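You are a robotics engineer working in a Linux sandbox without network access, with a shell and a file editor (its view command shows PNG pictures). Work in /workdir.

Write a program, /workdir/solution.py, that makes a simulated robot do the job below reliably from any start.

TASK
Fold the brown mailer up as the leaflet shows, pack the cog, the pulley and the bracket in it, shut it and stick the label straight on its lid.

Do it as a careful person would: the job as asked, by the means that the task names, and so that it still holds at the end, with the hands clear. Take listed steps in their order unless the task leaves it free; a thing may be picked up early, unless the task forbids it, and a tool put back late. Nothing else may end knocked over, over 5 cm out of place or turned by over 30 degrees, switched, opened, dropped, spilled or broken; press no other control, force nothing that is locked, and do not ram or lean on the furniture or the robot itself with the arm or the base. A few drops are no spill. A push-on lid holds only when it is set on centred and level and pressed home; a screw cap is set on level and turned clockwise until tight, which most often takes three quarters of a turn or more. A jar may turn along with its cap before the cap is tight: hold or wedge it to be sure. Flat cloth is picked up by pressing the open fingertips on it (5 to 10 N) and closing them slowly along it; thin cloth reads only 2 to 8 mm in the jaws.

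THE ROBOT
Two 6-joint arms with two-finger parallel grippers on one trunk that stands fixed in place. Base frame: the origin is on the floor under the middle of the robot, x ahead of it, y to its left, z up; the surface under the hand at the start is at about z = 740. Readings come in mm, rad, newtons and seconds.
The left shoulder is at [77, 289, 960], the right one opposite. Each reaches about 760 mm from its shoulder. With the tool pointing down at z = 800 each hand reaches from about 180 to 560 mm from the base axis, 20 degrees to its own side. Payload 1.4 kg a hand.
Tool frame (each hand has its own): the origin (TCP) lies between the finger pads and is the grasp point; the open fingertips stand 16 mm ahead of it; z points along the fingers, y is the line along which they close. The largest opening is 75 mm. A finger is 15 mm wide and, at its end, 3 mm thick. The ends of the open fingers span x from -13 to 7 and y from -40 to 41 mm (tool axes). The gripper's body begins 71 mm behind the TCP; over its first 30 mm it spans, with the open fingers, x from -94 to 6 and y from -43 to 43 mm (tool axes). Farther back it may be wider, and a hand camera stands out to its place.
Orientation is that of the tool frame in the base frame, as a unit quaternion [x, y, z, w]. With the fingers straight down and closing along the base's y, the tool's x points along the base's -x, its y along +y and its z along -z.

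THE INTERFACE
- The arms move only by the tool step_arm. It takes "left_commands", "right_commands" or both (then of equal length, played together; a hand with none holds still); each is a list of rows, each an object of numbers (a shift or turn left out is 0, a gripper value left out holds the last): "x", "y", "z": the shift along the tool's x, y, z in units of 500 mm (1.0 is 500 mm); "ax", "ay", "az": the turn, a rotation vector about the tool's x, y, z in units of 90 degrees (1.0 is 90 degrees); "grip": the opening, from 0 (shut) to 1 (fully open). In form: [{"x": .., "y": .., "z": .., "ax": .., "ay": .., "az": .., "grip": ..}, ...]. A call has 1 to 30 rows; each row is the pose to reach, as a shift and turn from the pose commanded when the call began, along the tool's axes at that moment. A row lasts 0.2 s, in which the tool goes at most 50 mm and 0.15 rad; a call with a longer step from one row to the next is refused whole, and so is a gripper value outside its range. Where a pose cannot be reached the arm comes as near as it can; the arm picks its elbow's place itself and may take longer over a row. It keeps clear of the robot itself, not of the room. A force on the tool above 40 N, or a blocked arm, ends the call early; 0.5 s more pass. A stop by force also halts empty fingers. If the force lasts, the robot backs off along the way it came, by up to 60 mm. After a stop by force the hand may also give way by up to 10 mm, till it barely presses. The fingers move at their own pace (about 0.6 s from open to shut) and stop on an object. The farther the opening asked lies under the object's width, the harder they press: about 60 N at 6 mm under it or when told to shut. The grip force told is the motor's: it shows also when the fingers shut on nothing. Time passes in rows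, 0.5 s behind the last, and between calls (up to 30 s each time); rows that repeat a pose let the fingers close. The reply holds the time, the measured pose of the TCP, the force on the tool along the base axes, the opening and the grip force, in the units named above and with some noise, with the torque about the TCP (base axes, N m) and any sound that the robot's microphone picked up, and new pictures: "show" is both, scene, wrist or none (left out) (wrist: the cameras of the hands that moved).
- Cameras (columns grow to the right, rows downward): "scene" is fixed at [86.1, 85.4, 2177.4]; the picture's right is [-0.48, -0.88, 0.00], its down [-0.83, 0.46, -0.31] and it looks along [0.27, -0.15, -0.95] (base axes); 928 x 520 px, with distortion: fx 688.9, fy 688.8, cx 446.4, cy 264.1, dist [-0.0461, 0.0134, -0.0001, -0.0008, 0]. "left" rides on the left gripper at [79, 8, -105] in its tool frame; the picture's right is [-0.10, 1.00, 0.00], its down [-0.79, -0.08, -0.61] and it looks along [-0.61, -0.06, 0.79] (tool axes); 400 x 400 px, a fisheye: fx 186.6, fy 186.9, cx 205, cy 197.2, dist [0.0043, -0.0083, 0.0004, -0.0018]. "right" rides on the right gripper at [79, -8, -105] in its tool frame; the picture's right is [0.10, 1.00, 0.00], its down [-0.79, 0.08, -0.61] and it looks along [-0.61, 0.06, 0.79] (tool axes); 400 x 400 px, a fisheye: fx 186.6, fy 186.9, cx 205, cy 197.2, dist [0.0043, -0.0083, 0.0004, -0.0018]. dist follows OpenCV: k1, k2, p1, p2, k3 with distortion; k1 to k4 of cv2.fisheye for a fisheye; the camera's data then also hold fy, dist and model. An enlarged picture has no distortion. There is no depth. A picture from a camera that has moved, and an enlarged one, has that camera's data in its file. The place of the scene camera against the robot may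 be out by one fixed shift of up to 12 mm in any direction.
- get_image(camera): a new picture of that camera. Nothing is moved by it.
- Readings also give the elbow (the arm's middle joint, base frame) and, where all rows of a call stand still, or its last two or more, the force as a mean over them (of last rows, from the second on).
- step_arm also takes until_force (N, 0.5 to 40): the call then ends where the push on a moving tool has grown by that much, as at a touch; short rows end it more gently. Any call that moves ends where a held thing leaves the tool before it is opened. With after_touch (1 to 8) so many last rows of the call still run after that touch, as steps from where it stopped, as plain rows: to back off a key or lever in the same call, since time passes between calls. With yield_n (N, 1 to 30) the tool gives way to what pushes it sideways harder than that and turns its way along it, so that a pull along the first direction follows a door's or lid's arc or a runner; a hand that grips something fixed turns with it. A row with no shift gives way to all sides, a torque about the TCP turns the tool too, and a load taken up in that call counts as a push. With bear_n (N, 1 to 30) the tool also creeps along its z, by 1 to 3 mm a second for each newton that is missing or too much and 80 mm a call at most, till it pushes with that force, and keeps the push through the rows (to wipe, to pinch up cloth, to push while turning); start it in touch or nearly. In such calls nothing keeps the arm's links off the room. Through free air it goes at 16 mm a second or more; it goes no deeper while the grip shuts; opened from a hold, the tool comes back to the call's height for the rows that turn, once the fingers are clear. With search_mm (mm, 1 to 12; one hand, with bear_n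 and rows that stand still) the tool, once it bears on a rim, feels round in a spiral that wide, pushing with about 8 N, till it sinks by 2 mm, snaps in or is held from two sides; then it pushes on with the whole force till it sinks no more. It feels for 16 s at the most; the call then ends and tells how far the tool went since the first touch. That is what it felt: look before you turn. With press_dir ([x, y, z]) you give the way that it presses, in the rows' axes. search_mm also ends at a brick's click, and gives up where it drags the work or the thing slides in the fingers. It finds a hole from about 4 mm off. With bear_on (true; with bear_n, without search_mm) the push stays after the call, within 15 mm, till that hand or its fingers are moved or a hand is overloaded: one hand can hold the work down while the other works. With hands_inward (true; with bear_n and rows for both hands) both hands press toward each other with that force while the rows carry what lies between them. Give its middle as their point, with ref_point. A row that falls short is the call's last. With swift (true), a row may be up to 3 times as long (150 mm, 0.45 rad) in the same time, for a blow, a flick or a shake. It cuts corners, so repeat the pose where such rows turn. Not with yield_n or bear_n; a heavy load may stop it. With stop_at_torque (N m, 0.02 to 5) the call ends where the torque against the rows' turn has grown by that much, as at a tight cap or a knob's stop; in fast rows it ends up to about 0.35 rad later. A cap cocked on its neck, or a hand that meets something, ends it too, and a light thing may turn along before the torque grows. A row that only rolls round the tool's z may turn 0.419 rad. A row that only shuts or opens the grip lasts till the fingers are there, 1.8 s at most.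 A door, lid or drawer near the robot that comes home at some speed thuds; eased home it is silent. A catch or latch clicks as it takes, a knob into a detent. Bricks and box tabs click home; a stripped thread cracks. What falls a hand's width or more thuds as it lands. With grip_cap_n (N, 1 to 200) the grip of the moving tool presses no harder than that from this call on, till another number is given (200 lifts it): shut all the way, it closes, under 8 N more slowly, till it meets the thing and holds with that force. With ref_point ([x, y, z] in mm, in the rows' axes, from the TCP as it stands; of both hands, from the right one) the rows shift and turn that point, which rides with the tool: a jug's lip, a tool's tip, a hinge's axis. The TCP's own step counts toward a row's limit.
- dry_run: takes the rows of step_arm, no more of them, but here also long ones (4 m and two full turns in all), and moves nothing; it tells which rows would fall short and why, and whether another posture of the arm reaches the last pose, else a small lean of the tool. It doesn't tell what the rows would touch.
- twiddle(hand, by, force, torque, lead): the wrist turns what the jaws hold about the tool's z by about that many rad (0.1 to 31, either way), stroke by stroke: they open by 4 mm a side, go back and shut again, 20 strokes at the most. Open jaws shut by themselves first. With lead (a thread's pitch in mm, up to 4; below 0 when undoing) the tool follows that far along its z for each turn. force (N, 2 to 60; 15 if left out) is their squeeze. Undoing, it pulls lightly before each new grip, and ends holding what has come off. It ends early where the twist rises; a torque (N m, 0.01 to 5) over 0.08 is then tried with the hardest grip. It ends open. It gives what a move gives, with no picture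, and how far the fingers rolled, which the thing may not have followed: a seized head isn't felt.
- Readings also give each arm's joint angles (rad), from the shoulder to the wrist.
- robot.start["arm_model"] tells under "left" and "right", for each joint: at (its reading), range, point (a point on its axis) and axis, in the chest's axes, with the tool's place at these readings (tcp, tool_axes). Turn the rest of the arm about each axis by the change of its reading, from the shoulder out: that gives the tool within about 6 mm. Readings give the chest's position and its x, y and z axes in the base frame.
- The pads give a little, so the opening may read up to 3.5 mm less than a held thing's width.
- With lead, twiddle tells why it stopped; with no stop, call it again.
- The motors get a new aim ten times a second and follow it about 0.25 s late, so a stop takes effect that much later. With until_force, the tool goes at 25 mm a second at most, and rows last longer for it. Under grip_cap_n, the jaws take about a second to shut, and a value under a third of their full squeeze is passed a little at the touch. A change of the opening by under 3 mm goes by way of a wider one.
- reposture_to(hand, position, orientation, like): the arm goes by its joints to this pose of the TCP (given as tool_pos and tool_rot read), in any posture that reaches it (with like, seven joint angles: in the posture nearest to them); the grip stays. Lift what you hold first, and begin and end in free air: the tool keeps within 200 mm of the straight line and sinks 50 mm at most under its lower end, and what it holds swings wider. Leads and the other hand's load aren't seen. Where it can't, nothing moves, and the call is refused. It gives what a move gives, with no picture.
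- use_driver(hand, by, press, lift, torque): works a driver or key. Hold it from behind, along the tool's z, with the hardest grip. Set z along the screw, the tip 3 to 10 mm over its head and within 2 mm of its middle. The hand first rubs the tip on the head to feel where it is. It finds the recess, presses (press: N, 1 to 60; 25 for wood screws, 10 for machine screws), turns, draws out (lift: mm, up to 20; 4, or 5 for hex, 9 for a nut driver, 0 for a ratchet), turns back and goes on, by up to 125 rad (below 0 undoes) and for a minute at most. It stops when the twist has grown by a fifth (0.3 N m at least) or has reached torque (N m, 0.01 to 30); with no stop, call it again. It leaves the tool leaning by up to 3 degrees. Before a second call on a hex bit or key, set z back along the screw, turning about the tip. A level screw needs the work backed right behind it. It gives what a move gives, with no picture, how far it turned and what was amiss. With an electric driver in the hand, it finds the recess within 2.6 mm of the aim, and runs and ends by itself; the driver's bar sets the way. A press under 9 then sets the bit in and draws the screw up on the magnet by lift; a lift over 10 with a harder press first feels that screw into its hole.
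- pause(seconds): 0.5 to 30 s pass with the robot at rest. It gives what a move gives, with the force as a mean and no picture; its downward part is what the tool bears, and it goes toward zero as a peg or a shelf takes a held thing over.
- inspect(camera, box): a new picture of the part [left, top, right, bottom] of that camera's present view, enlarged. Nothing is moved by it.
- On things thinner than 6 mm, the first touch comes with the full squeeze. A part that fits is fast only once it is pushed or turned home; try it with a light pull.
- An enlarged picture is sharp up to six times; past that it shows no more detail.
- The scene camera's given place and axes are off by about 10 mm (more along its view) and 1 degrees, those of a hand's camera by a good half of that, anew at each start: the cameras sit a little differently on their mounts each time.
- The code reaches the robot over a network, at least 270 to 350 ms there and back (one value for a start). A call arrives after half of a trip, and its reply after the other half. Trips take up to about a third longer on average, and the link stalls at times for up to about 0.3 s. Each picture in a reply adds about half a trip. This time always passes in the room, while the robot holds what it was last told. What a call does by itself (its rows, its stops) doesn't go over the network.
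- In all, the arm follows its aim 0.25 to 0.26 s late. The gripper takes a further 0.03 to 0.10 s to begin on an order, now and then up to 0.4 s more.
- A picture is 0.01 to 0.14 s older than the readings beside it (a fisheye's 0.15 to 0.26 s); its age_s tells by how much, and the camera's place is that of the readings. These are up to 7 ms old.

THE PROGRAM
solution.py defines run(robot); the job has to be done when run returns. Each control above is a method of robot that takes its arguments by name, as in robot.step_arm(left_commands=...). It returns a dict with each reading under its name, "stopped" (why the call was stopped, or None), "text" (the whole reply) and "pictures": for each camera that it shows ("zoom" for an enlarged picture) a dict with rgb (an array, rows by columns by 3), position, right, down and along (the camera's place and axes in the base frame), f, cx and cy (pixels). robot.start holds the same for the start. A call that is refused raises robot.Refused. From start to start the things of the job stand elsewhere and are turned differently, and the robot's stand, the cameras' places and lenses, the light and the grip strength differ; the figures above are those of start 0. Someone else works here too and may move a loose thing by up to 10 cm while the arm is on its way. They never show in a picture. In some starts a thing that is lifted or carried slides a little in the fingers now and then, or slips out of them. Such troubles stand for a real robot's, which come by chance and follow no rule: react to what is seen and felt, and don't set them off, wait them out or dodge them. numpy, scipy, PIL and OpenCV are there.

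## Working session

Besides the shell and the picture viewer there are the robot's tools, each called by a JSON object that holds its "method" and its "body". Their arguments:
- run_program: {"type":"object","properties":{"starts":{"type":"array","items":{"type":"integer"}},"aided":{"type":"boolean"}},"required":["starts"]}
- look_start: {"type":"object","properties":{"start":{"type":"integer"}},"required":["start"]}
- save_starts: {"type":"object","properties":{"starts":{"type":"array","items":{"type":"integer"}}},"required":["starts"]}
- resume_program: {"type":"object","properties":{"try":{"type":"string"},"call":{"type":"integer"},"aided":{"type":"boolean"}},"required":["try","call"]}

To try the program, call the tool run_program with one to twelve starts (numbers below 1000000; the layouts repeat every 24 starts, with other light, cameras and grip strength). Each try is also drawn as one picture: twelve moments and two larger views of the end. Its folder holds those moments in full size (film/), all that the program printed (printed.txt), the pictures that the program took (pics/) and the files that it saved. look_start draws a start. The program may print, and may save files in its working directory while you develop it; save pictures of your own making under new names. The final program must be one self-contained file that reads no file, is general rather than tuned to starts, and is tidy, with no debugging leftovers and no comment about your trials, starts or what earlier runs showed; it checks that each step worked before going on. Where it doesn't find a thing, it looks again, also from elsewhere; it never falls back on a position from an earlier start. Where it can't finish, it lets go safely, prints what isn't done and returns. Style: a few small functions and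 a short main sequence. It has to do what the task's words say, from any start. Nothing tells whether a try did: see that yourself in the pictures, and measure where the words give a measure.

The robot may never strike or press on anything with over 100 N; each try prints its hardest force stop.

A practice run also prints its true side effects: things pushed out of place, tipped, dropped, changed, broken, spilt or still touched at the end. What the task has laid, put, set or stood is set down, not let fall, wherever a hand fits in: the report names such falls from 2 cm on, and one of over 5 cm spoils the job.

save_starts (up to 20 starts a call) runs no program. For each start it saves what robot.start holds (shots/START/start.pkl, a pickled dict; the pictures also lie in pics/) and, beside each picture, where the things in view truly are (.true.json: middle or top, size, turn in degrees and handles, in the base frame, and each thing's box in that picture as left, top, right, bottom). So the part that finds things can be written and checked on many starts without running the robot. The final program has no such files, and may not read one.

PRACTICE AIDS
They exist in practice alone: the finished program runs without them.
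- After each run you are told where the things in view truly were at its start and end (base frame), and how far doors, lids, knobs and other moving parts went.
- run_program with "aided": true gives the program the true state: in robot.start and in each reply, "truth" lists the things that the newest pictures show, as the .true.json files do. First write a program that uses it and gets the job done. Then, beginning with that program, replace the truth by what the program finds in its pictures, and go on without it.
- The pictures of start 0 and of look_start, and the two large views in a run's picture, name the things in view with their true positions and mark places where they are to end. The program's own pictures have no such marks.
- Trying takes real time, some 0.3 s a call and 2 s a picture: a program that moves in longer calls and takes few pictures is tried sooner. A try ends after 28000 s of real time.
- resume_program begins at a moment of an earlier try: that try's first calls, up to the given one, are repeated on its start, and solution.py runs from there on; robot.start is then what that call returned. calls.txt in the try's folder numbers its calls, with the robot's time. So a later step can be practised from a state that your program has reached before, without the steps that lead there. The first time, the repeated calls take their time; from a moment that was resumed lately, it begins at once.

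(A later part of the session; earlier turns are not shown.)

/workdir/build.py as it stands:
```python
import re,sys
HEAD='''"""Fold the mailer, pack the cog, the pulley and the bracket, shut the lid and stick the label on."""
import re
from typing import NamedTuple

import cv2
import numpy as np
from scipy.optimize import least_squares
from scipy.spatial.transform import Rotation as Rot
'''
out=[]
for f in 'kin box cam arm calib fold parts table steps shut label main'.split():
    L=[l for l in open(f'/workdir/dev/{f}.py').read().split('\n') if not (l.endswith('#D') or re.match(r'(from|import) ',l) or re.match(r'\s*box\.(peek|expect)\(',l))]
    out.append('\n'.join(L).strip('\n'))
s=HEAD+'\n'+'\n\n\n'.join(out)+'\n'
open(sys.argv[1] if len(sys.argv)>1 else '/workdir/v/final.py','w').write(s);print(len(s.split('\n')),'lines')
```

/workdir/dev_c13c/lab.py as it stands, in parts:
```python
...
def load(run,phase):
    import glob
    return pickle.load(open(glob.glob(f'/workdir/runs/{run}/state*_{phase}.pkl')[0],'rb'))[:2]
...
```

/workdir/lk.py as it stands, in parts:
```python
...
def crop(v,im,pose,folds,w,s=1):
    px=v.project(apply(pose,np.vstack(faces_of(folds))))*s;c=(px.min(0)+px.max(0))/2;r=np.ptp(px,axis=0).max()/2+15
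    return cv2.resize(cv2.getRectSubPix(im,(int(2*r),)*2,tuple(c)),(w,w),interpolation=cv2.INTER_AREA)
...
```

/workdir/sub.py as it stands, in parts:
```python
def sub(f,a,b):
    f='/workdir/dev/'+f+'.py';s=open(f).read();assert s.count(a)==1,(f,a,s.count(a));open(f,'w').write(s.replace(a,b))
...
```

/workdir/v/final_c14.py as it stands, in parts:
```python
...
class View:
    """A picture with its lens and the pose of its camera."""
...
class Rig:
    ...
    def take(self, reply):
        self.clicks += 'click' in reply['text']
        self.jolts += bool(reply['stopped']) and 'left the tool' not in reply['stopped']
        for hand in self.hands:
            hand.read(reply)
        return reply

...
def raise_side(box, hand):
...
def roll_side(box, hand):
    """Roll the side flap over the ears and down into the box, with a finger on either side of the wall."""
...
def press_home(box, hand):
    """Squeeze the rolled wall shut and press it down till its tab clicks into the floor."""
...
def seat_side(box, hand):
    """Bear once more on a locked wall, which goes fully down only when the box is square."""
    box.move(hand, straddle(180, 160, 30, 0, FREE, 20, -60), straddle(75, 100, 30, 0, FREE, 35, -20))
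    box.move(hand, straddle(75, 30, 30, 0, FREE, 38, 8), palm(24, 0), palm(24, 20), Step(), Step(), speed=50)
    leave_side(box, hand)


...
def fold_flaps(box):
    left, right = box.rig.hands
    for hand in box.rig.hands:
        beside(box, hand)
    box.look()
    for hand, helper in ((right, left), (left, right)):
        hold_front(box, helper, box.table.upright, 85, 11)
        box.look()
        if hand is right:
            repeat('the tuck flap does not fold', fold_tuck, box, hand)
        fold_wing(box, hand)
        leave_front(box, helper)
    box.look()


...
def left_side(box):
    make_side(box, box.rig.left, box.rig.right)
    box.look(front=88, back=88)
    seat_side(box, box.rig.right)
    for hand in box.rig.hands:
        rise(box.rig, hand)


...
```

View /workdir/runs/115_start112/film.png

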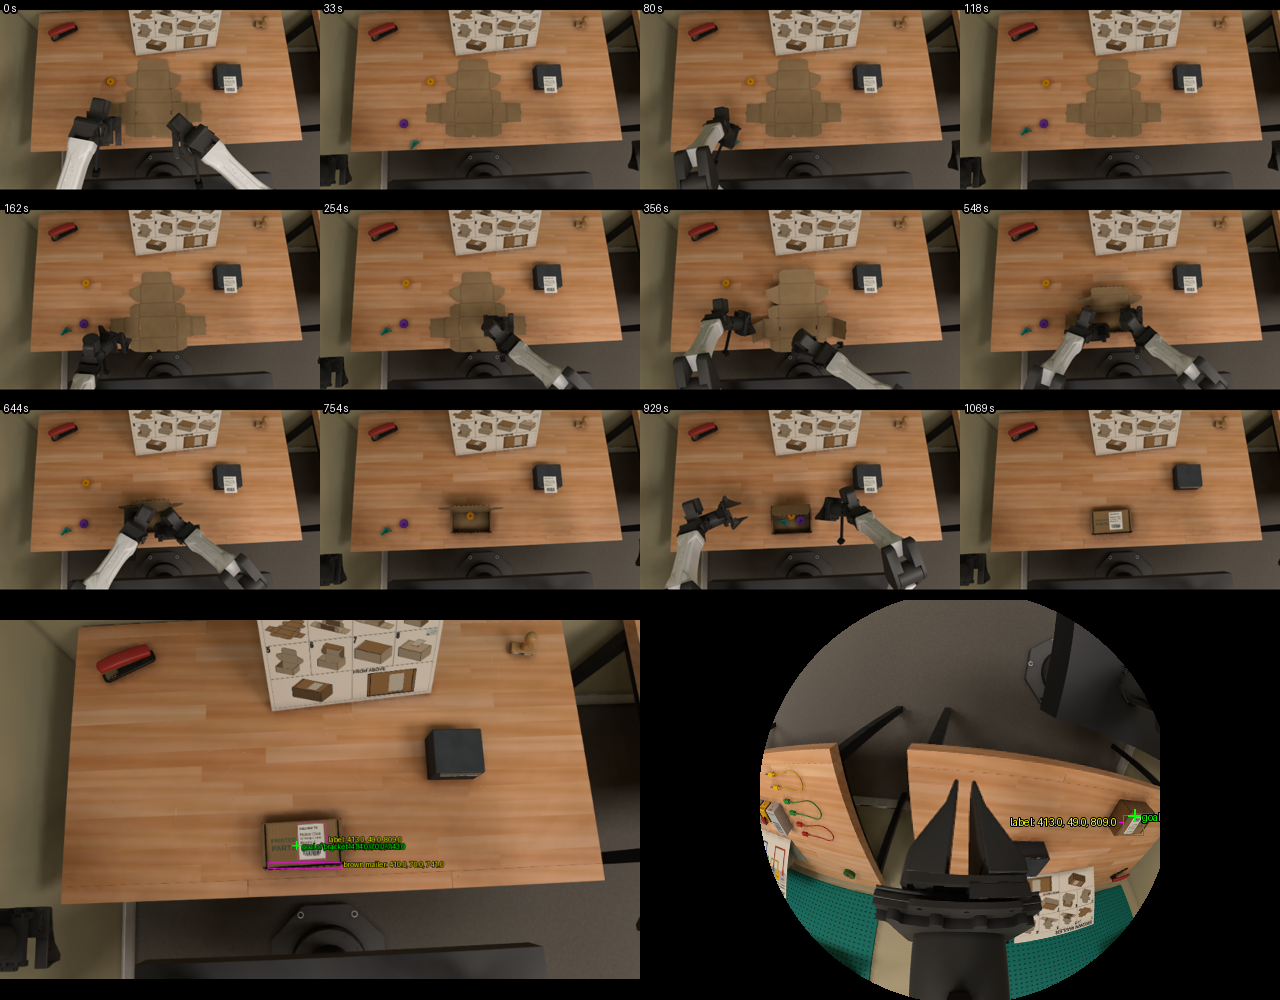

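View /workdir/runs/115_start115/film.png

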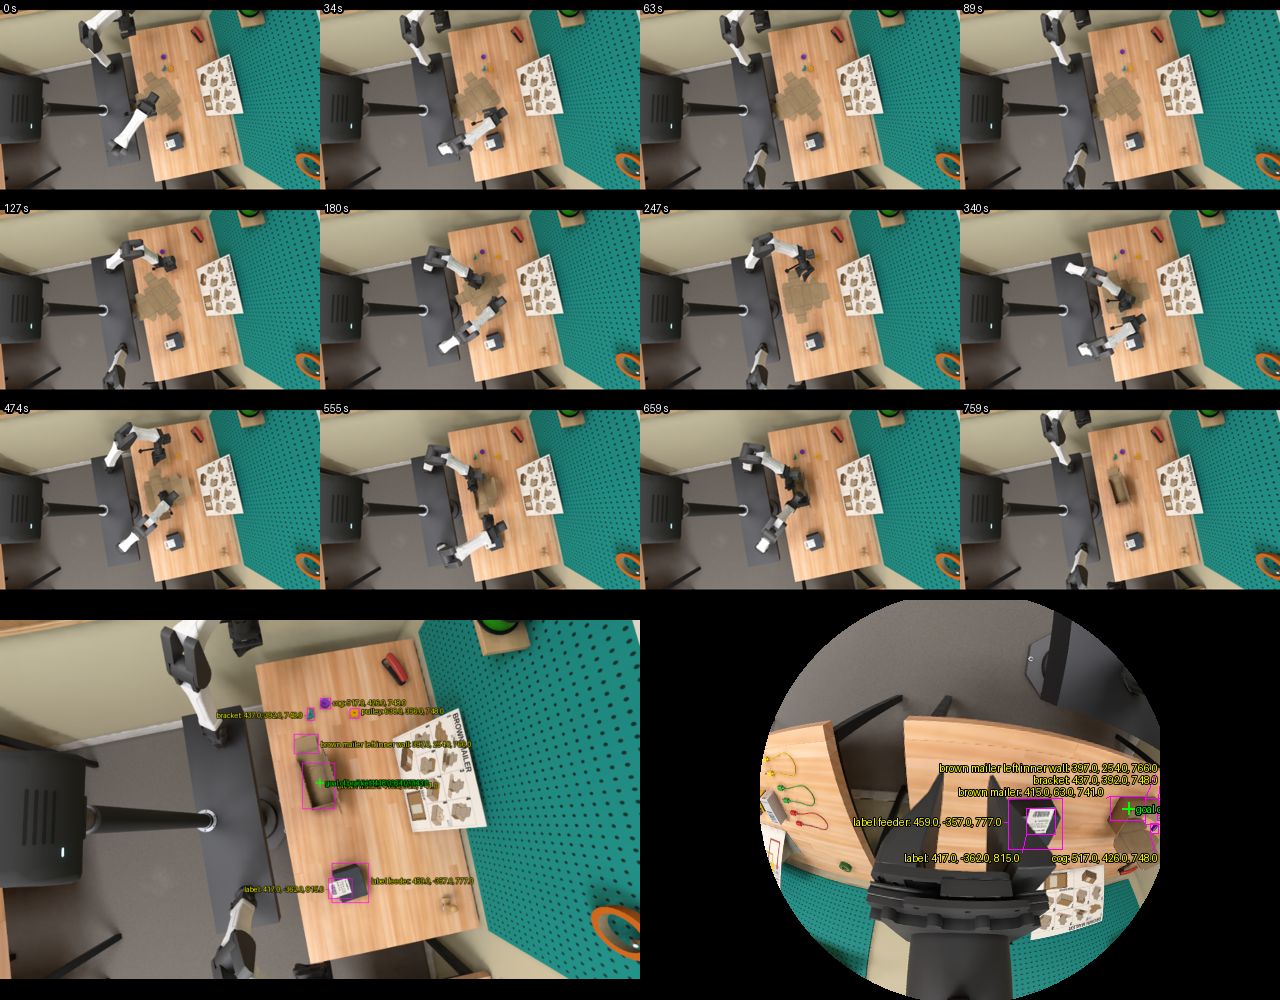

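```bash
cd /workdir; sed -n 228,400p dev/steps.py; ls runs/115_start115 runs/115_start115/film; ls runs/115_start115/pics | tail -30; for s in 112 115 113; do echo == $s; grep -n -i "click" runs/115_start$s/calls.txt | head; done; tail -3 runs/115_start115/calls.txt | cut -c1-300
```

```text
    box.release(right, 100)
    return bent


def fold_ear(box, hand, side, attempt):
    """Push an ear of the back wall (side 1) or of the front wall (side -1) well into the box, farther and harder at
    each attempt. Tells whether it stays in far enough not to jam the side wall."""
    name = hand.name + (' back ear' if side > 0 else ' front ear')
    leans = ((168, 165), (33, 40), (-34, -32)) if side > 0 else ((155, 180), (42, 48), (-25, -22))
    def at(a, push=0.0):
        tip = arc((EAR_FOLD, side * 55.5, 23), 38, a - 7, EX, -side * EY)
        return Step(pointing(tip, *(np.interp(a, (0, 135), v) for v in leans)), 0,
                    arc(-EZ * push * np.interp(a, (70, 130), (0, 0.8)), push, a + 90, EX, -side * EY))
    start = shift(0, min(0, side * 6), 0) @ at(-28).pose
    box.move(hand, Step(shift(45, 0, 66) @ start @ frame(turn(EZ, 15)), 0), shift(22, 0, 12) @ start, start)
    box.expect(check=0)
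    last, force = (158 if side > 0 else 140) + 6 * attempt, 3.3 + attempt
    for a0, a1 in ((-5, 110), (110, last)):
        box.move(hand, *(at(a, np.interp(a, (0, 20, 60, 140), (0, 1.5, 1.8, force))) for a in sweep(a0, a1)), speed=50)
        box.peek(a1, hand, (-hand.side * 40, side * 50, 0), **{name: a1})
    box.move(hand, *(at(a, np.interp(a, (80, 140), (0, 2.5))) for a in sweep(last, 55, 20)))
    box.expect(check=1, **{name: 77})
    box.move(hand, shift(40, 0, 60) @ at(55).pose @ frame(turn(EZ, 12)))
    cameras = (ABOVE,) if attempt < 2 else (ABOVE, hand)
    return box.is_bent(name, 79 if side > 0 else 91, (68 if side > 0 else 75) - 3 * attempt, *cameras)


def raise_side(box, hand):
    def carried(a):
        return shift(*arc((HALF_LENGTH - 168, 0, 0), 74.8, a, EX)) @ handle(-10, 25, np.interp(a, (0, 88), (50, 102)))
    n, c = hand.name, (-hand.side * 90, 0, 0)  #D
    box.expect(check=0)
    take_handle(box, hand, carried(0))
    box.move(hand, *map(carried, sweep(0, 88)), speed=80)
    box.peek('raised', hand, c, **{n + '_outer': 80})
    box.move(hand, *map(carried, sweep(88, 50)), Step(grip=30), shift(0, 0, 40) @ carried(50))
    box.look(**{hand.name + '_outer': 40})


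def straddle(x, z, opening, tilt, push=FREE, lean=27, y=-12):
    return Step(about(vec(x, y, z), EX, lean) @ posture((x, y, z), -90, 0, -tilt, (6, opening / 2, 0)), opening, vec(*push))


def palm(opening, force):
    """The hand astride the rolled wall, pressing its top with the palm."""
    x = min(90, 98 - opening / 2)
    return Step(straddle(x, 10, 0, 0, FREE, 42, 19).pose, opening, -force * EZ, (6, x - 90, -87))


def roll_side(box, hand):
    """Roll the side flap over the ears and down into the box, with a finger on either side of the wall."""
    def over(a):
        tip = arc(arc((HALF_LENGTH, 0, 0), 74.8, a, EX), 45, a + np.interp(a, (48, 90), (36, 62)), EX)
        return straddle(*tip[::2], 60, min(40, a + 6))
    n, c = hand.name, (-hand.side * 80, 0, 0)  #D
    box.move(hand, straddle(210, 150, 60, 20), straddle(200, 80, 60, 30))
    box.move(hand, *map(over, sweep(26, 90)), straddle(48, 76, 52, 25, (0, 0, -2), 30, -5),
             straddle(50, 52, 46, 10, (0, 0, -1.5), 38, 10), speed=60)
    box.peek('over', hand, c, (6, 22, 0), **{n + '_outer': 90, n + '_back_ear': 90, n + '_front_ear': 90})
    box.move(hand, straddle(52, 30, 46, 0, (0, 0, -2), 40, 18), palm(46, 1), palm(46, 6), speed=40)
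    box.folds.update({f'{hand.name} {part}': a for part, a in zip(SIDE_PANELS, (90, 35, 110, 90, 90))})
    box.peek('astride', hand, c, (6, 0, 0))


def front_hold(height, angle=90):
    return about(vec(0, -HALF_DEPTH, CARD / 2), EX, 90 - angle) @ posture((55, -HALF_DEPTH, height), 0, 33, 0, (6, 0, 0))


def hold_front(box, hand, station=None, angle=90, force=13):
    """Pinch the front wall upright, slide the box to a station if one is given, and bear down on it."""
    for _ in attempts('the front wall cannot be pinched'):
        box.move(hand, Step(shift(50, 0, 0) @ front_hold(130, 82), 44), front_hold(90, 82))
        box.move(hand, front_hold(42, 84), Step(front_hold(42, min(angle, 86)), 8), *SHUT, speed=80)
        if hand.holds_card():
            break
        leave_front(box, hand)
        box.look()
    if station is not None:
        carry(box, hand, station)
    box.move(hand, Step(front_hold(42, angle), None, -force * EZ), speed=80)


def leave_front(box, hand):
    box.move(hand, Step(push=FREE), Step(grip=26), Step(), shift(25, 0, 0) @ front_hold(90, 84), speed=80)
    box.move(hand, shift(110, 0, 0) @ front_hold(150, 84))


def behind_lid(a, push=0.0):
    return Step(pointing(arc((52, HALF_DEPTH + 3, 1), 185, a, EY), 170, 25, 100, (6, 0, 0)), 0, -push * EY)


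def hold_back(box, hand):
    start = behind_lid(55).pose
    box.move(hand, Step(shift(140, -130, 60) @ start, 0), shift(110, 0, 0) @ start, behind_lid(57))
    box.expect(check=0)
    box.move(hand, behind_lid(75, 0.2), behind_lid(92, 0.6), speed=60)
    box.peek('back', hand, (0, 70, 0), (6, 0, 0))


def leave_back(box, hand):
    box.move(hand, behind_lid(65), shift(110, 0, 20) @ behind_lid(65).pose, shift(140, -130, 60) @ behind_lid(55).pose)
    box.expect(check=1, back=83)


def press_home(box, hand):
    """Squeeze the rolled wall shut and press it down till its tab clicks into the floor."""
    c = (-hand.side * 80, 0, 0)  #D
    clicks = box.rig.clicks
    box.move(hand, palm(hand.grip, 2), palm(10, 2), palm(12, 13), speed=40)
    box.peek('closed', hand, c, (6, 0, 0))
    for force, opening in ((20, 12), (24, 10), (27, 12), (27, 10)):
        if box.rig.clicks == clicks:
            box.move(hand, palm(6, force), Step(), Step(), palm(opening, force), Step(), Step(), speed=40)
            box.peek(force, hand, c, (6, 0, 0))
    box.move(hand, palm(14, 6), speed=80)
    return box.rig.clicks > clicks


def lock_side(box, hand, helper):
    """The tab only goes in while the front and back walls stand upright, so the helper holds them in turn."""
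    for hold, leave, opening in 2 * ((hold_back, leave_back, 46), (hold_front, leave_front, 20)):
        box.move(hand, palm(opening, 6), speed=60)
        box.look()
        hold(box, helper)
        locked = press_home(box, hand)
        leave(box, helper)
        if locked:
            box.folds.update({f'{hand.name} {part}': 90.0 for part in SIDE_PANELS})
            return
    raise Failed(f'the {hand.name} wall does not lock')


def leave_side(box, hand):
    box.move(hand, palm(24, 0), straddle(75, 30, 30, 0, FREE, 38, 8), straddle(75, 100, 30, 0, FREE, 35, -20), speed=80)
    box.move(hand, straddle(180, 160, 30, 0, FREE, 20, -60))


def seat_side(box, hand):
    """Bear once more on a locked wall, which goes fully down only when the box is square."""
    box.move(hand, straddle(180, 160, 30, 0, FREE, 20, -60), straddle(75, 100, 30, 0, FREE, 35, -20))
    box.move(hand, straddle(75, 30, 30, 0, FREE, 38, 8), palm(24, 0), palm(24, 20), Step(), Step(), speed=50)
    leave_side(box, hand)


def make_side(box, hand, helper):
    hold_front(box, helper, box.table.upright)
    box.folds['front'] = 90.0
    box.look()
    for side in (1, -1):
        for attempt in attempts(f'a {hand.name} ear does not fold in'):
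            if fold_ear(box, hand, side, attempt):
                break
    raise_side(box, hand)
    roll_side(box, hand)
    leave_front(box, helper)
    lock_side(box, hand, helper)
    leave_side(box, hand)
runs/115_start115:
calls.txt
film
film.png
pics
printed.txt
solution.py

runs/115_start115/film:
00_0s.png
01_34s.png
02_63s.png
03_89s.png
04_127s.png
05_180s.png
06_247s.png
07_340s.png
08_474s.png
09_555s.png
10_659s.png
11_759s.png
328_zoom.json
328_zoom.png
333_zoom.json
333_zoom.png
339_zoom.json
339_zoom.png
356_zoom.json
356_zoom.png
359_zoom.json
359_zoom.png
365_zoom.json
365_zoom.png
371_zoom.json
371_zoom.png
377_zoom.json
377_zoom.png
383_zoom.json
383_zoom.png
390_zoom.json
390_zoom.png
402_zoom.json
402_zoom.png
403_zoom.json
403_zoom.png
404_zoom.json
404_zoom.png
418_zoom.json
418_zoom.png
430_zoom.json
430_zoom.png
== 112
== 115
== 113
400 755.1 s step_arm
401 756.8 s step_arm
402 758.9 s reposture_to
```

```bash
cd /workdir; ls runs/115_start115/pics | grep png | tail -14; python - <<'E'
from PIL import Image, ImageDraw
import glob
fs=sorted(glob.glob('runs/115_start115/pics/*.png'))[-6:]
W=Image.new('RGB',(1500,1000))
for i,f in enumerate(fs):
    im=Image.open(f).convert('RGB'); im.thumbnail((500,500)); 
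    if max(im.size)<500: im=im.resize((int(im.width*500/max(im.size)),int(im.height*500/max(im.size))))
    ImageDraw.Draw(im).text((4,4),f[-14:],fill='yellow'); W.paste(im,(i%3*500,i//3*500))
W.save('/tmp/m115.png')
im=Image.open('runs/115_start115/film/11_759s.png'); print(im.size)
w,h=im.size
im.crop((int(w*.42),int(h*.28),int(w*.6),int(h*.6))).resize((900,900),Image.BICUBIC).save('/tmp/e115.png')
E
sed -n 340,403p runs/115_start115/calls.txt | tr '\n' ';'; grep -n "clicks" dev/*.py | grep -v _old
```

```text
333_zoom.png
339_zoom.png
356_zoom.png
359_zoom.png
365_zoom.png
371_zoom.png
377_zoom.png
383_zoom.png
390_zoom.png
402_zoom.png
403_zoom.png
404_zoom.png
418_zoom.png
430_zoom.png
(640, 400)
340 610.6 s step_arm;341 614.2 s step_arm;342 615.8 s step_arm;343 616.9 s step_arm;344 617.4 s inspect;345 624.9 s step_arm;346 627.7 s step_arm;347 631.1 s step_arm;348 633.4 s step_arm;349 635.8 s step_arm;350 638.1 s step_arm;351 640.4 s step_arm;352 642.4 s step_arm;353 645.5 s step_arm;354 647.1 s step_arm;355 647.5 s inspect;356 648.3 s inspect;357 649.1 s inspect;358 655.3 s step_arm;359 658.8 s step_arm;360 660.5 s step_arm;361 663.5 s step_arm;362 665.8 s step_arm;363 668.1 s step_arm;364 670.1 s step_arm;365 672.2 s step_arm;366 674.3 s step_arm;367 677.8 s step_arm;368 679.5 s step_arm;369 681.1 s step_arm;370 681.4 s inspect;371 688.9 s step_arm;372 691.8 s step_arm;373 695.4 s step_arm;374 697.6 s step_arm;375 699.9 s step_arm;376 702.1 s step_arm;377 704.4 s step_arm;378 706.5 s step_arm;379 709.6 s step_arm;380 711.1 s step_arm;381 711.5 s inspect;382 717.6 s step_arm;383 720.7 s step_arm;384 722.4 s step_arm;385 725.4 s step_arm;386 727.7 s step_arm;387 729.9 s step_arm;388 732.2 s step_arm;389 734.4 s step_arm;390 736.7 s step_arm;391 740.4 s step_arm;392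 742.2 s step_arm;393 743.2 s step_arm;394 744.9 s step_arm;395 747.0 s step_arm;396 748.2 s step_arm;397 749.9 s reposture_to;398 751.2 s step_arm;399 753.0 s step_arm;400 755.1 s step_arm;401 756.8 s step_arm;402 758.9 s reposture_to;dev/arm.py:176:        self.scene_error, self.clicks, self.jolts = np.eye(4), 0, 0
dev/arm.py:179:        self.clicks += 'click' in reply['text']
dev/dry.py:7:        self.clicks+=1
dev/exp.py:5:    rig=Rig.__new__(Rig);rig.robot=S;rig.clicks=0
dev/steps.py:333:    """Squeeze the rolled wall shut and press it down till its tab clicks into the floor."""
dev/steps.py:335:    clicks = box.rig.clicks
dev/steps.py:339:        if box.rig.clicks == clicks:
dev/steps.py:343:    return box.rig.clicks > clicks
```

View /tmp/m115.png

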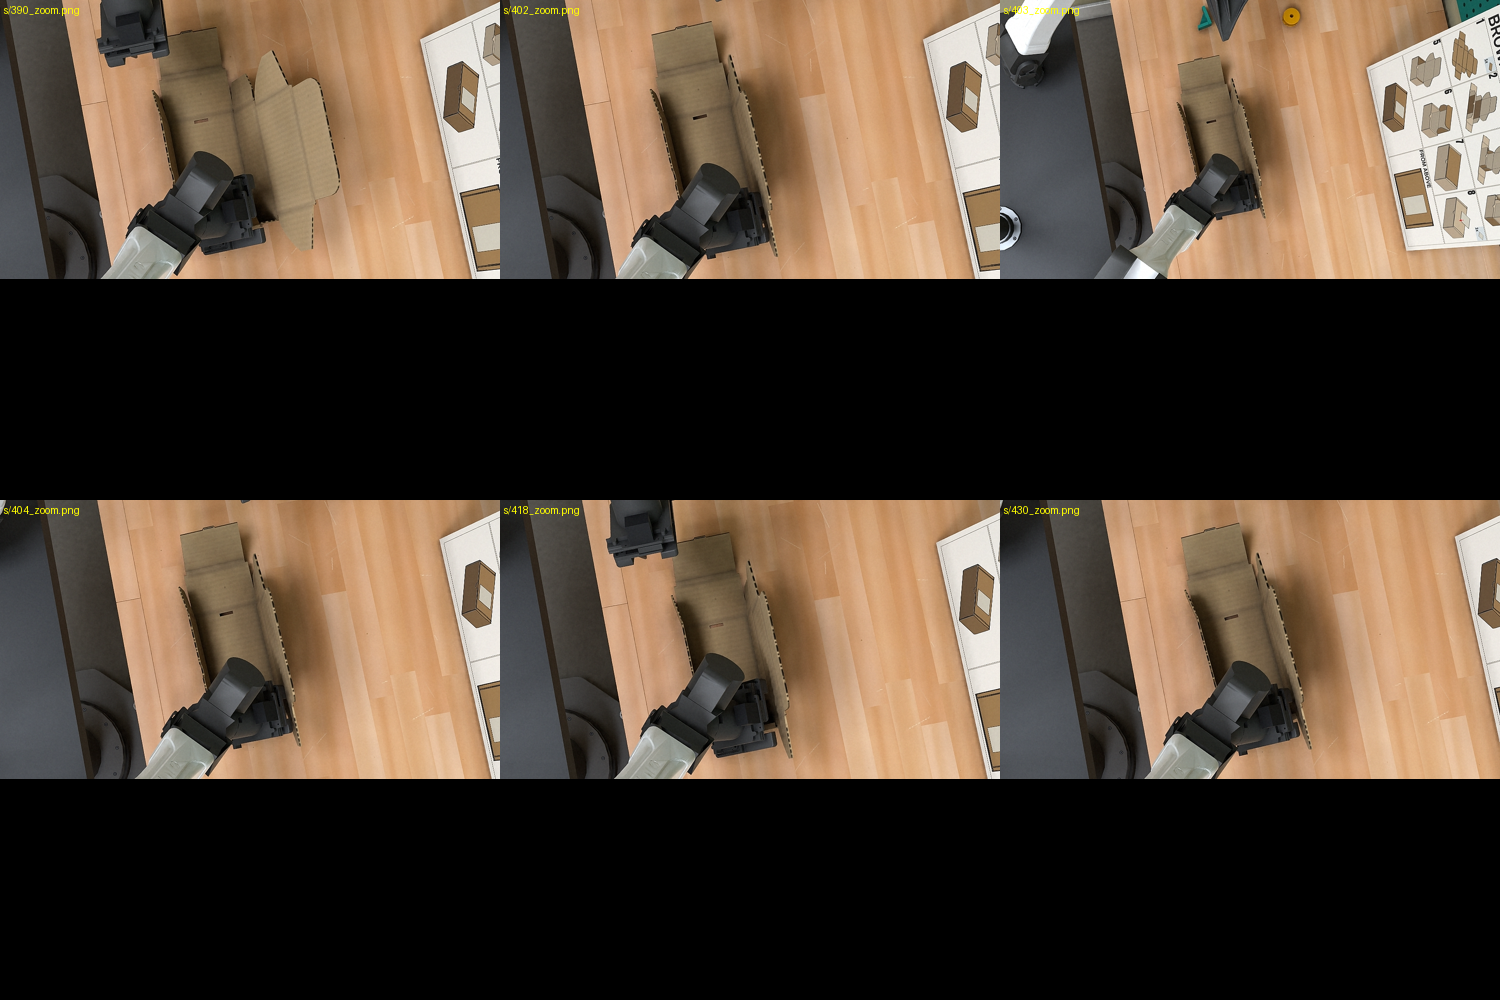

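View /tmp/e115.png

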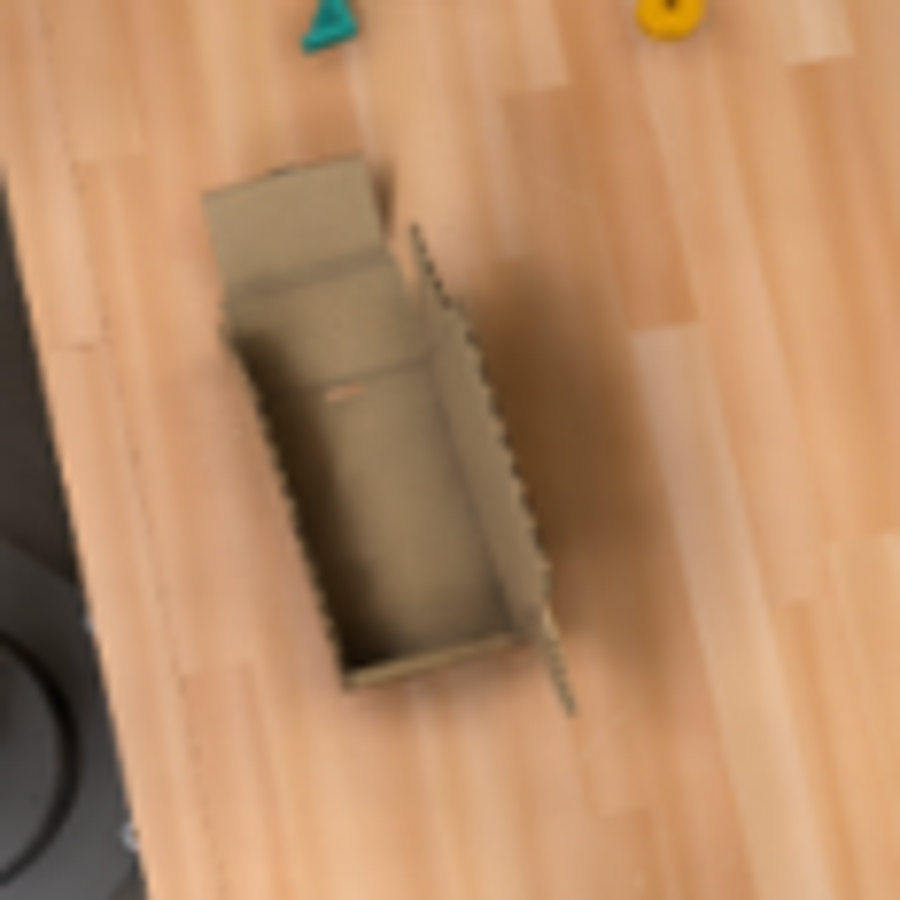

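```bash
cd /workdir; sed -n 170,200p dev/arm.py; grep -l -i click runs/11[0-4]_*/log.txt 2>/dev/null | wc -l; for f in $(ls -t runs/*/log.txt | head -70); do echo -n "$(grep -c -i click $f) "; done; echo; f=$(ls -t runs/*/log.txt | head -1); grep -i -n -B2 -A1 click $f | cut -c1-220 | head -20
python - <<'E'
from PIL import Image, ImageDraw
import glob
W=Image.new('RGB',(1280,800))
for i,s in enumerate((1030,109,116,112)):
    fs=sorted(glob.glob(f'runs/115_start{s}/film/*.png')); print(s,[f.split('/')[-1] for f in fs[-3:]])
    im=Image.open(fs[-2]).convert('RGB'); ImageDraw.Draw(im).text((4,4),f'{s} {fs[-2][-11:]}',fill='yellow'); W.paste(im,(i%2*640,i//2*400))
W.save('/tmp/in.png')
E
```

```text
    jolts = 0  #D

    def __init__(self, robot):
        self.robot = robot
        self.left, self.right = self.hands = [Hand(name, robot.start) for name in HANDS]
        self.scene = View(robot.start['pictures']['scene'])
        self.scene_error, self.clicks, self.jolts = np.eye(4), 0, 0

    def take(self, reply):
        self.clicks += 'click' in reply['text']
        self.jolts += bool(reply['stopped']) and 'left the tool' not in reply['stopped']
        for hand in self.hands:
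            hand.read(reply)
        return reply

    def move(self, hand, *path, **options):
        return self.move_both({hand: path}, **options)

    def move_both(self, paths, speed=150, loose=True, **options):
        """Follow one path for each hand, all ending together. Tells whether they were followed to the end.
        Where the jaws are only loose round the work, losing touch with it is no reason to stop."""
        plans = {hand: hand.plan(path, speed) for hand, path in paths.items()}
        n = max(map(len, plans.values()))
        plans = {hand: [plan[((i + 1) * len(plan) - 1) // n] for i in range(n)] for hand, plan in plans.items()}
        first, jolts = 0, self.jolts
        while first < n:
            rows = {f'{hand.name}_commands': hand.commands(plan[first:first + 30]) for hand, plan in plans.items()}
            resting = {hand: hand.q for hand in self.hands if hand not in plans}
            reply = self.take(self.robot.step_arm(**rows, **options))
            if not reply['stopped'] and 'out of reach' not in reply['text']:
                first += 30
10
2 2 2 2 2 2 2 2 2 1 0 0 0 2 2 2 2 2 0 0 0 0 0 0 2 2 2 2 2 2 2 2 2 2 2 0 0 0 2 2 2 0 2 2 2 2 2 2 2 2 2 0 0 0 2 2 2 2 2 2 2 2 2 2 2 0 2 2 2 2 
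54-#351 raise_side RBE=83 RI=30 RO=77 RT=8  
55-#358 lock_side RBE=89 RI=120 RO=89 RT=21 front=81  !RT+14 
56:#363 heard: click
57-#368 right_side LI=32 RI=98 RT=82 X=399 Y=20 back=90 tuck=1 yaw=-88  
--
62-#390 raise_side LI=28 LT=10 RI=99  
63-#397 lock_side LBE=89 LFE=89 LI=118 LO=88 LT=25 lid=-0  
64:#402 heard: click
65-#407 left_side LI=86 LO=90 LT=94 X=401 Y=21 back=90 yaw=-94  
1030 ['09_760s.png', '10_939s.png', '11_1034s.png']
109 ['09_770s.png', '10_903s.png', '11_1074s.png']
116 ['09_778s.png', '10_961s.png', '11_1076s.png']
112 ['09_754s.png', '10_929s.png', '11_1069s.png']
```

View /tmp/in.png

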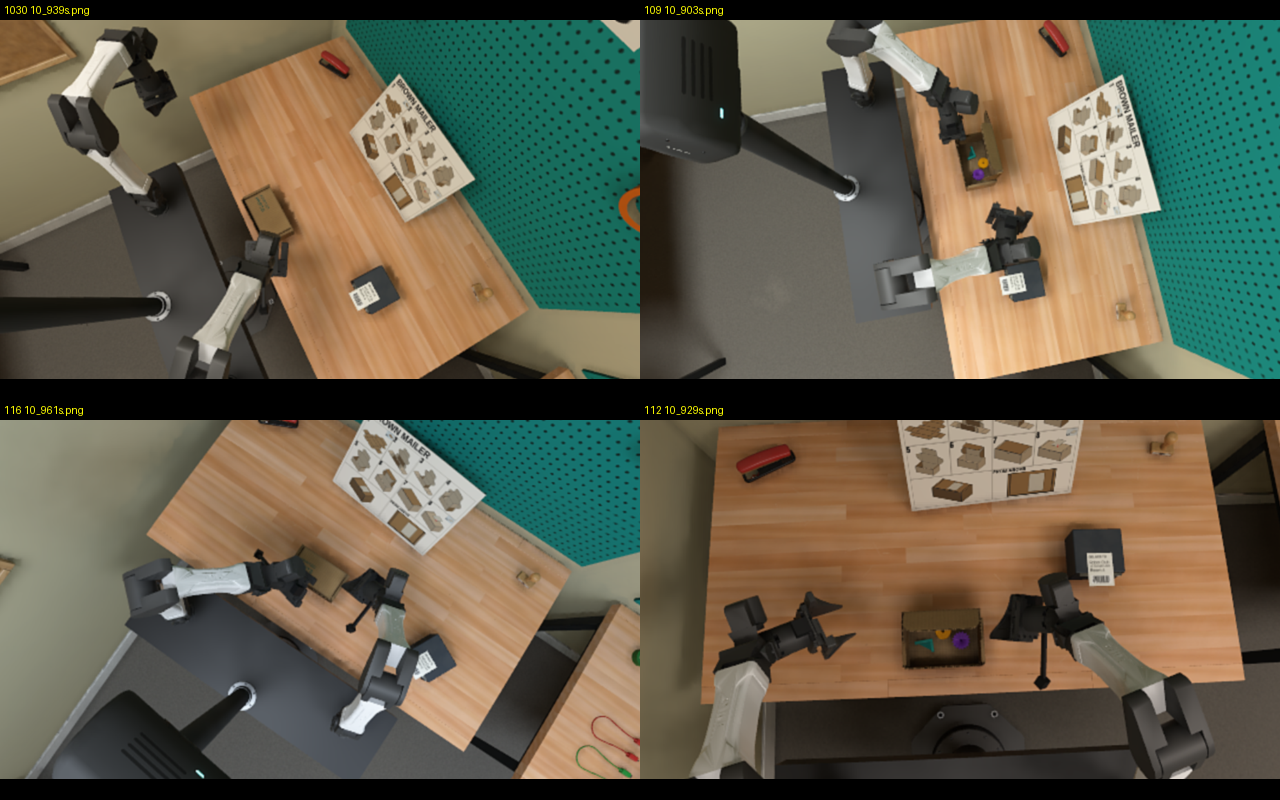

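```bash
cd /workdir; grep -n "self.robot\.\|rig.robot\." dev/{kin,box,cam,arm,calib,fold,parts,table,steps,shut,label,main}.py; grep -n "def scene_view" -A32 dev/arm.py; grep -n "def rise" -A14 dev/*.py | grep -v _old
```

```text
dev/arm.py:198:            reply = self.take(self.robot.step_arm(**rows, **options))
dev/arm.py:224:            self.take(self.robot.reposture_to(hand=hand.name, position=tcp[:3, 3].tolist(),
dev/arm.py:227:        except self.robot.Refused:
dev/arm.py:244:            self.take(self.robot.pause(seconds=0.5))
dev/arm.py:259:            view = View(self.robot.get_image(camera=camera)['pictures'][camera])
dev/arm.py:264:            view = View(self.robot.inspect(camera=camera, box=box)['pictures']['zoom'])
dev/main.py:88:        except (Failed, rig.robot.Refused) as trouble:
254:    def scene_view(self, points=None):
255-        return self.view('scene', self.scene, self.scene_error, points)
256-
257-    def view(self, camera, whole, error, points):
258-        if points is None:
259-            view = View(self.robot.get_image(camera=camera)['pictures'][camera])
260-        else:
261-            pixels, size = whole.project(apply(inverse(error), points)), vec(*whole.rgb.shape[1::-1])
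262-            low = np.clip(pixels.min(0), 0, size - 30)
263-            box = [int(v) for v in (*low, *np.clip(pixels.max(0), low + 30, size))]
264-            view = View(self.robot.inspect(camera=camera, box=box)['pictures']['zoom'])
265-        view.pose = error @ view.pose
266-        return view
dev/parts.py:117:def rise(rig, hand):
dev/parts.py-118-    rig.move(hand, Step(push=FREE), shift(0, 0, max(0, TABLE + 130 - hand.goal[2, 3])) @ hand.goal)
dev/parts.py-119-    park(rig, hand)
dev/parts.py-120-
dev/parts.py-121-
dev/parts.py-122-def is_ready(hand, name, places, table):
dev/parts.py-123-    """Whether the part lies out of the mailer's way, and so that it can be taken for packing."""
dev/parts.py-124-    others = [pose for other, pose in places.items() if other != name]
dev/parts.py-125-    return table.is_aside(places[name], 34) and best_grasp(hand, name, places[name], others, [PACKING_PITCH])[0] > 0.4
dev/parts.py-126-
dev/parts.py-127-
dev/parts.py-128-def put_aside(rig, hand, name, places, table):
dev/parts.py-129-    """Move a part to the nearest place where it is ready for packing."""
dev/parts.py-130-    others = [pose for other, pose in places.items() if other != name]
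dev/parts.py-131-    grasp = pick(rig, hand, name, places, (-10, 5, 20, 30, PACKING_PITCH, 47, 51))
```

```bash
cd /workdir; cp -r dev dev_c14; python - <<'E'
from sub import *
sub('arm', "self.scene_error, self.clicks, self.jolts = np.eye(4), 0, 0\n\n    def take(self, reply):\n        self.clicks += 'click' in reply['text']\n",
"self.scene_error, self.clicked, self.jolts = np.eye(4), False, 0\n\n    def listen(self, reply):\n        self.clicked |= 'click' in reply['text']\n        return reply\n\n    def take(self, reply):\n        self.listen(reply)\n")
sub('arm', "View(self.robot.get_image(camera=camera)['pictures'][camera])", "View(self.listen(self.robot.get_image(camera=camera))['pictures'][camera])")
sub('arm', "View(self.robot.inspect(camera=camera, box=box)['pictures']['zoom'])", "View(self.listen(self.robot.inspect(camera=camera, box=box))['pictures']['zoom'])")
sub('steps', "    clicks = box.rig.clicks\n", "")
sub('steps', "        if box.rig.clicks == clicks:\n", "        if not box.rig.clicked:\n")
sub('steps', "    return box.rig.clicks > clicks\n", "")
sub('steps', "        locked = press_home(box, hand)\n        leave(box, helper)\n        if locked:\n", "        press_home(box, hand)\n        leave(box, helper)\n        if box.rig.clicked:\n")
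sub('steps', "    raise_side(box, hand)\n    roll_side(box, hand)\n", "    raise_side(box, hand)\n    box.rig.clicked = False\n    roll_side(box, hand)\n")
sub('main', "    seat_side(box, box.rig.right)\n", "    for hand in box.rig.hands:\n        seat_side(box, hand)\n")
E
python build.py; python chk.py | grep -v unused; python build.py /workdir/solution.py; cp solution.py v/final_c14b.py; diff v/final_c14.py solution.py; grep -n "HANDS =" solution.py; grep -n "clicks" solution.py; grep -n "text" dev/lab.py | head; python - <<'E'
import pickle,glob
s=pickle.load(open(sorted(glob.glob('/workdir/shots/*/start.pkl'))[0],'rb')); print('text' in s, 'click' in s['text'])
import importlib.util as u
s=u.spec_from_file_location('s','/workdir/solution.py'); m=u.module_from_spec(s); s.loader.exec_module(m); print('ok')
E
grep -n "def __getattr__" -A25 dev/lab.py | cut -c1-200
```

```text
2104 lines
long lines 0
2104 lines
610c610,614
<         self.scene_error, self.clicks, self.jolts = np.eye(4), 0, 0
---
>         self.scene_error, self.clicked, self.jolts = np.eye(4), False, 0
> 
>     def listen(self, reply):
>         self.clicked |= 'click' in reply['text']
>         return reply
613c617
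<         self.clicks += 'click' in reply['text']
---
>         self.listen(reply)
692c696
<             view = View(self.robot.get_image(camera=camera)['pictures'][camera])
---
>             view = View(self.listen(self.robot.get_image(camera=camera))['pictures'][camera])
697c701
<             view = View(self.robot.inspect(camera=camera, box=box)['pictures']['zoom'])
---
>             view = View(self.listen(self.robot.inspect(camera=camera, box=box))['pictures']['zoom'])
1610d1613
<     clicks = box.rig.clicks
1613c1616
<         if box.rig.clicks == clicks:
---
>         if not box.rig.clicked:
1616d1618
<     return box.rig.clicks > clicks
1625c1627
<         locked = press_home(box, hand)
---
>         press_home(box, hand)
1627c1629
<         if locked:
---
>         if box.rig.clicked:
1653a1656
>     box.rig.clicked = False
2056c2059,2060
<     seat_side(box, box.rig.right)
---
>     for hand in box.rig.hands:
>         seat_side(box, hand)
11:HANDS = ('left', 'right')
1613:    """Squeeze the rolled wall shut and press it down till its tab clicks into the floor."""
True False
ok
```

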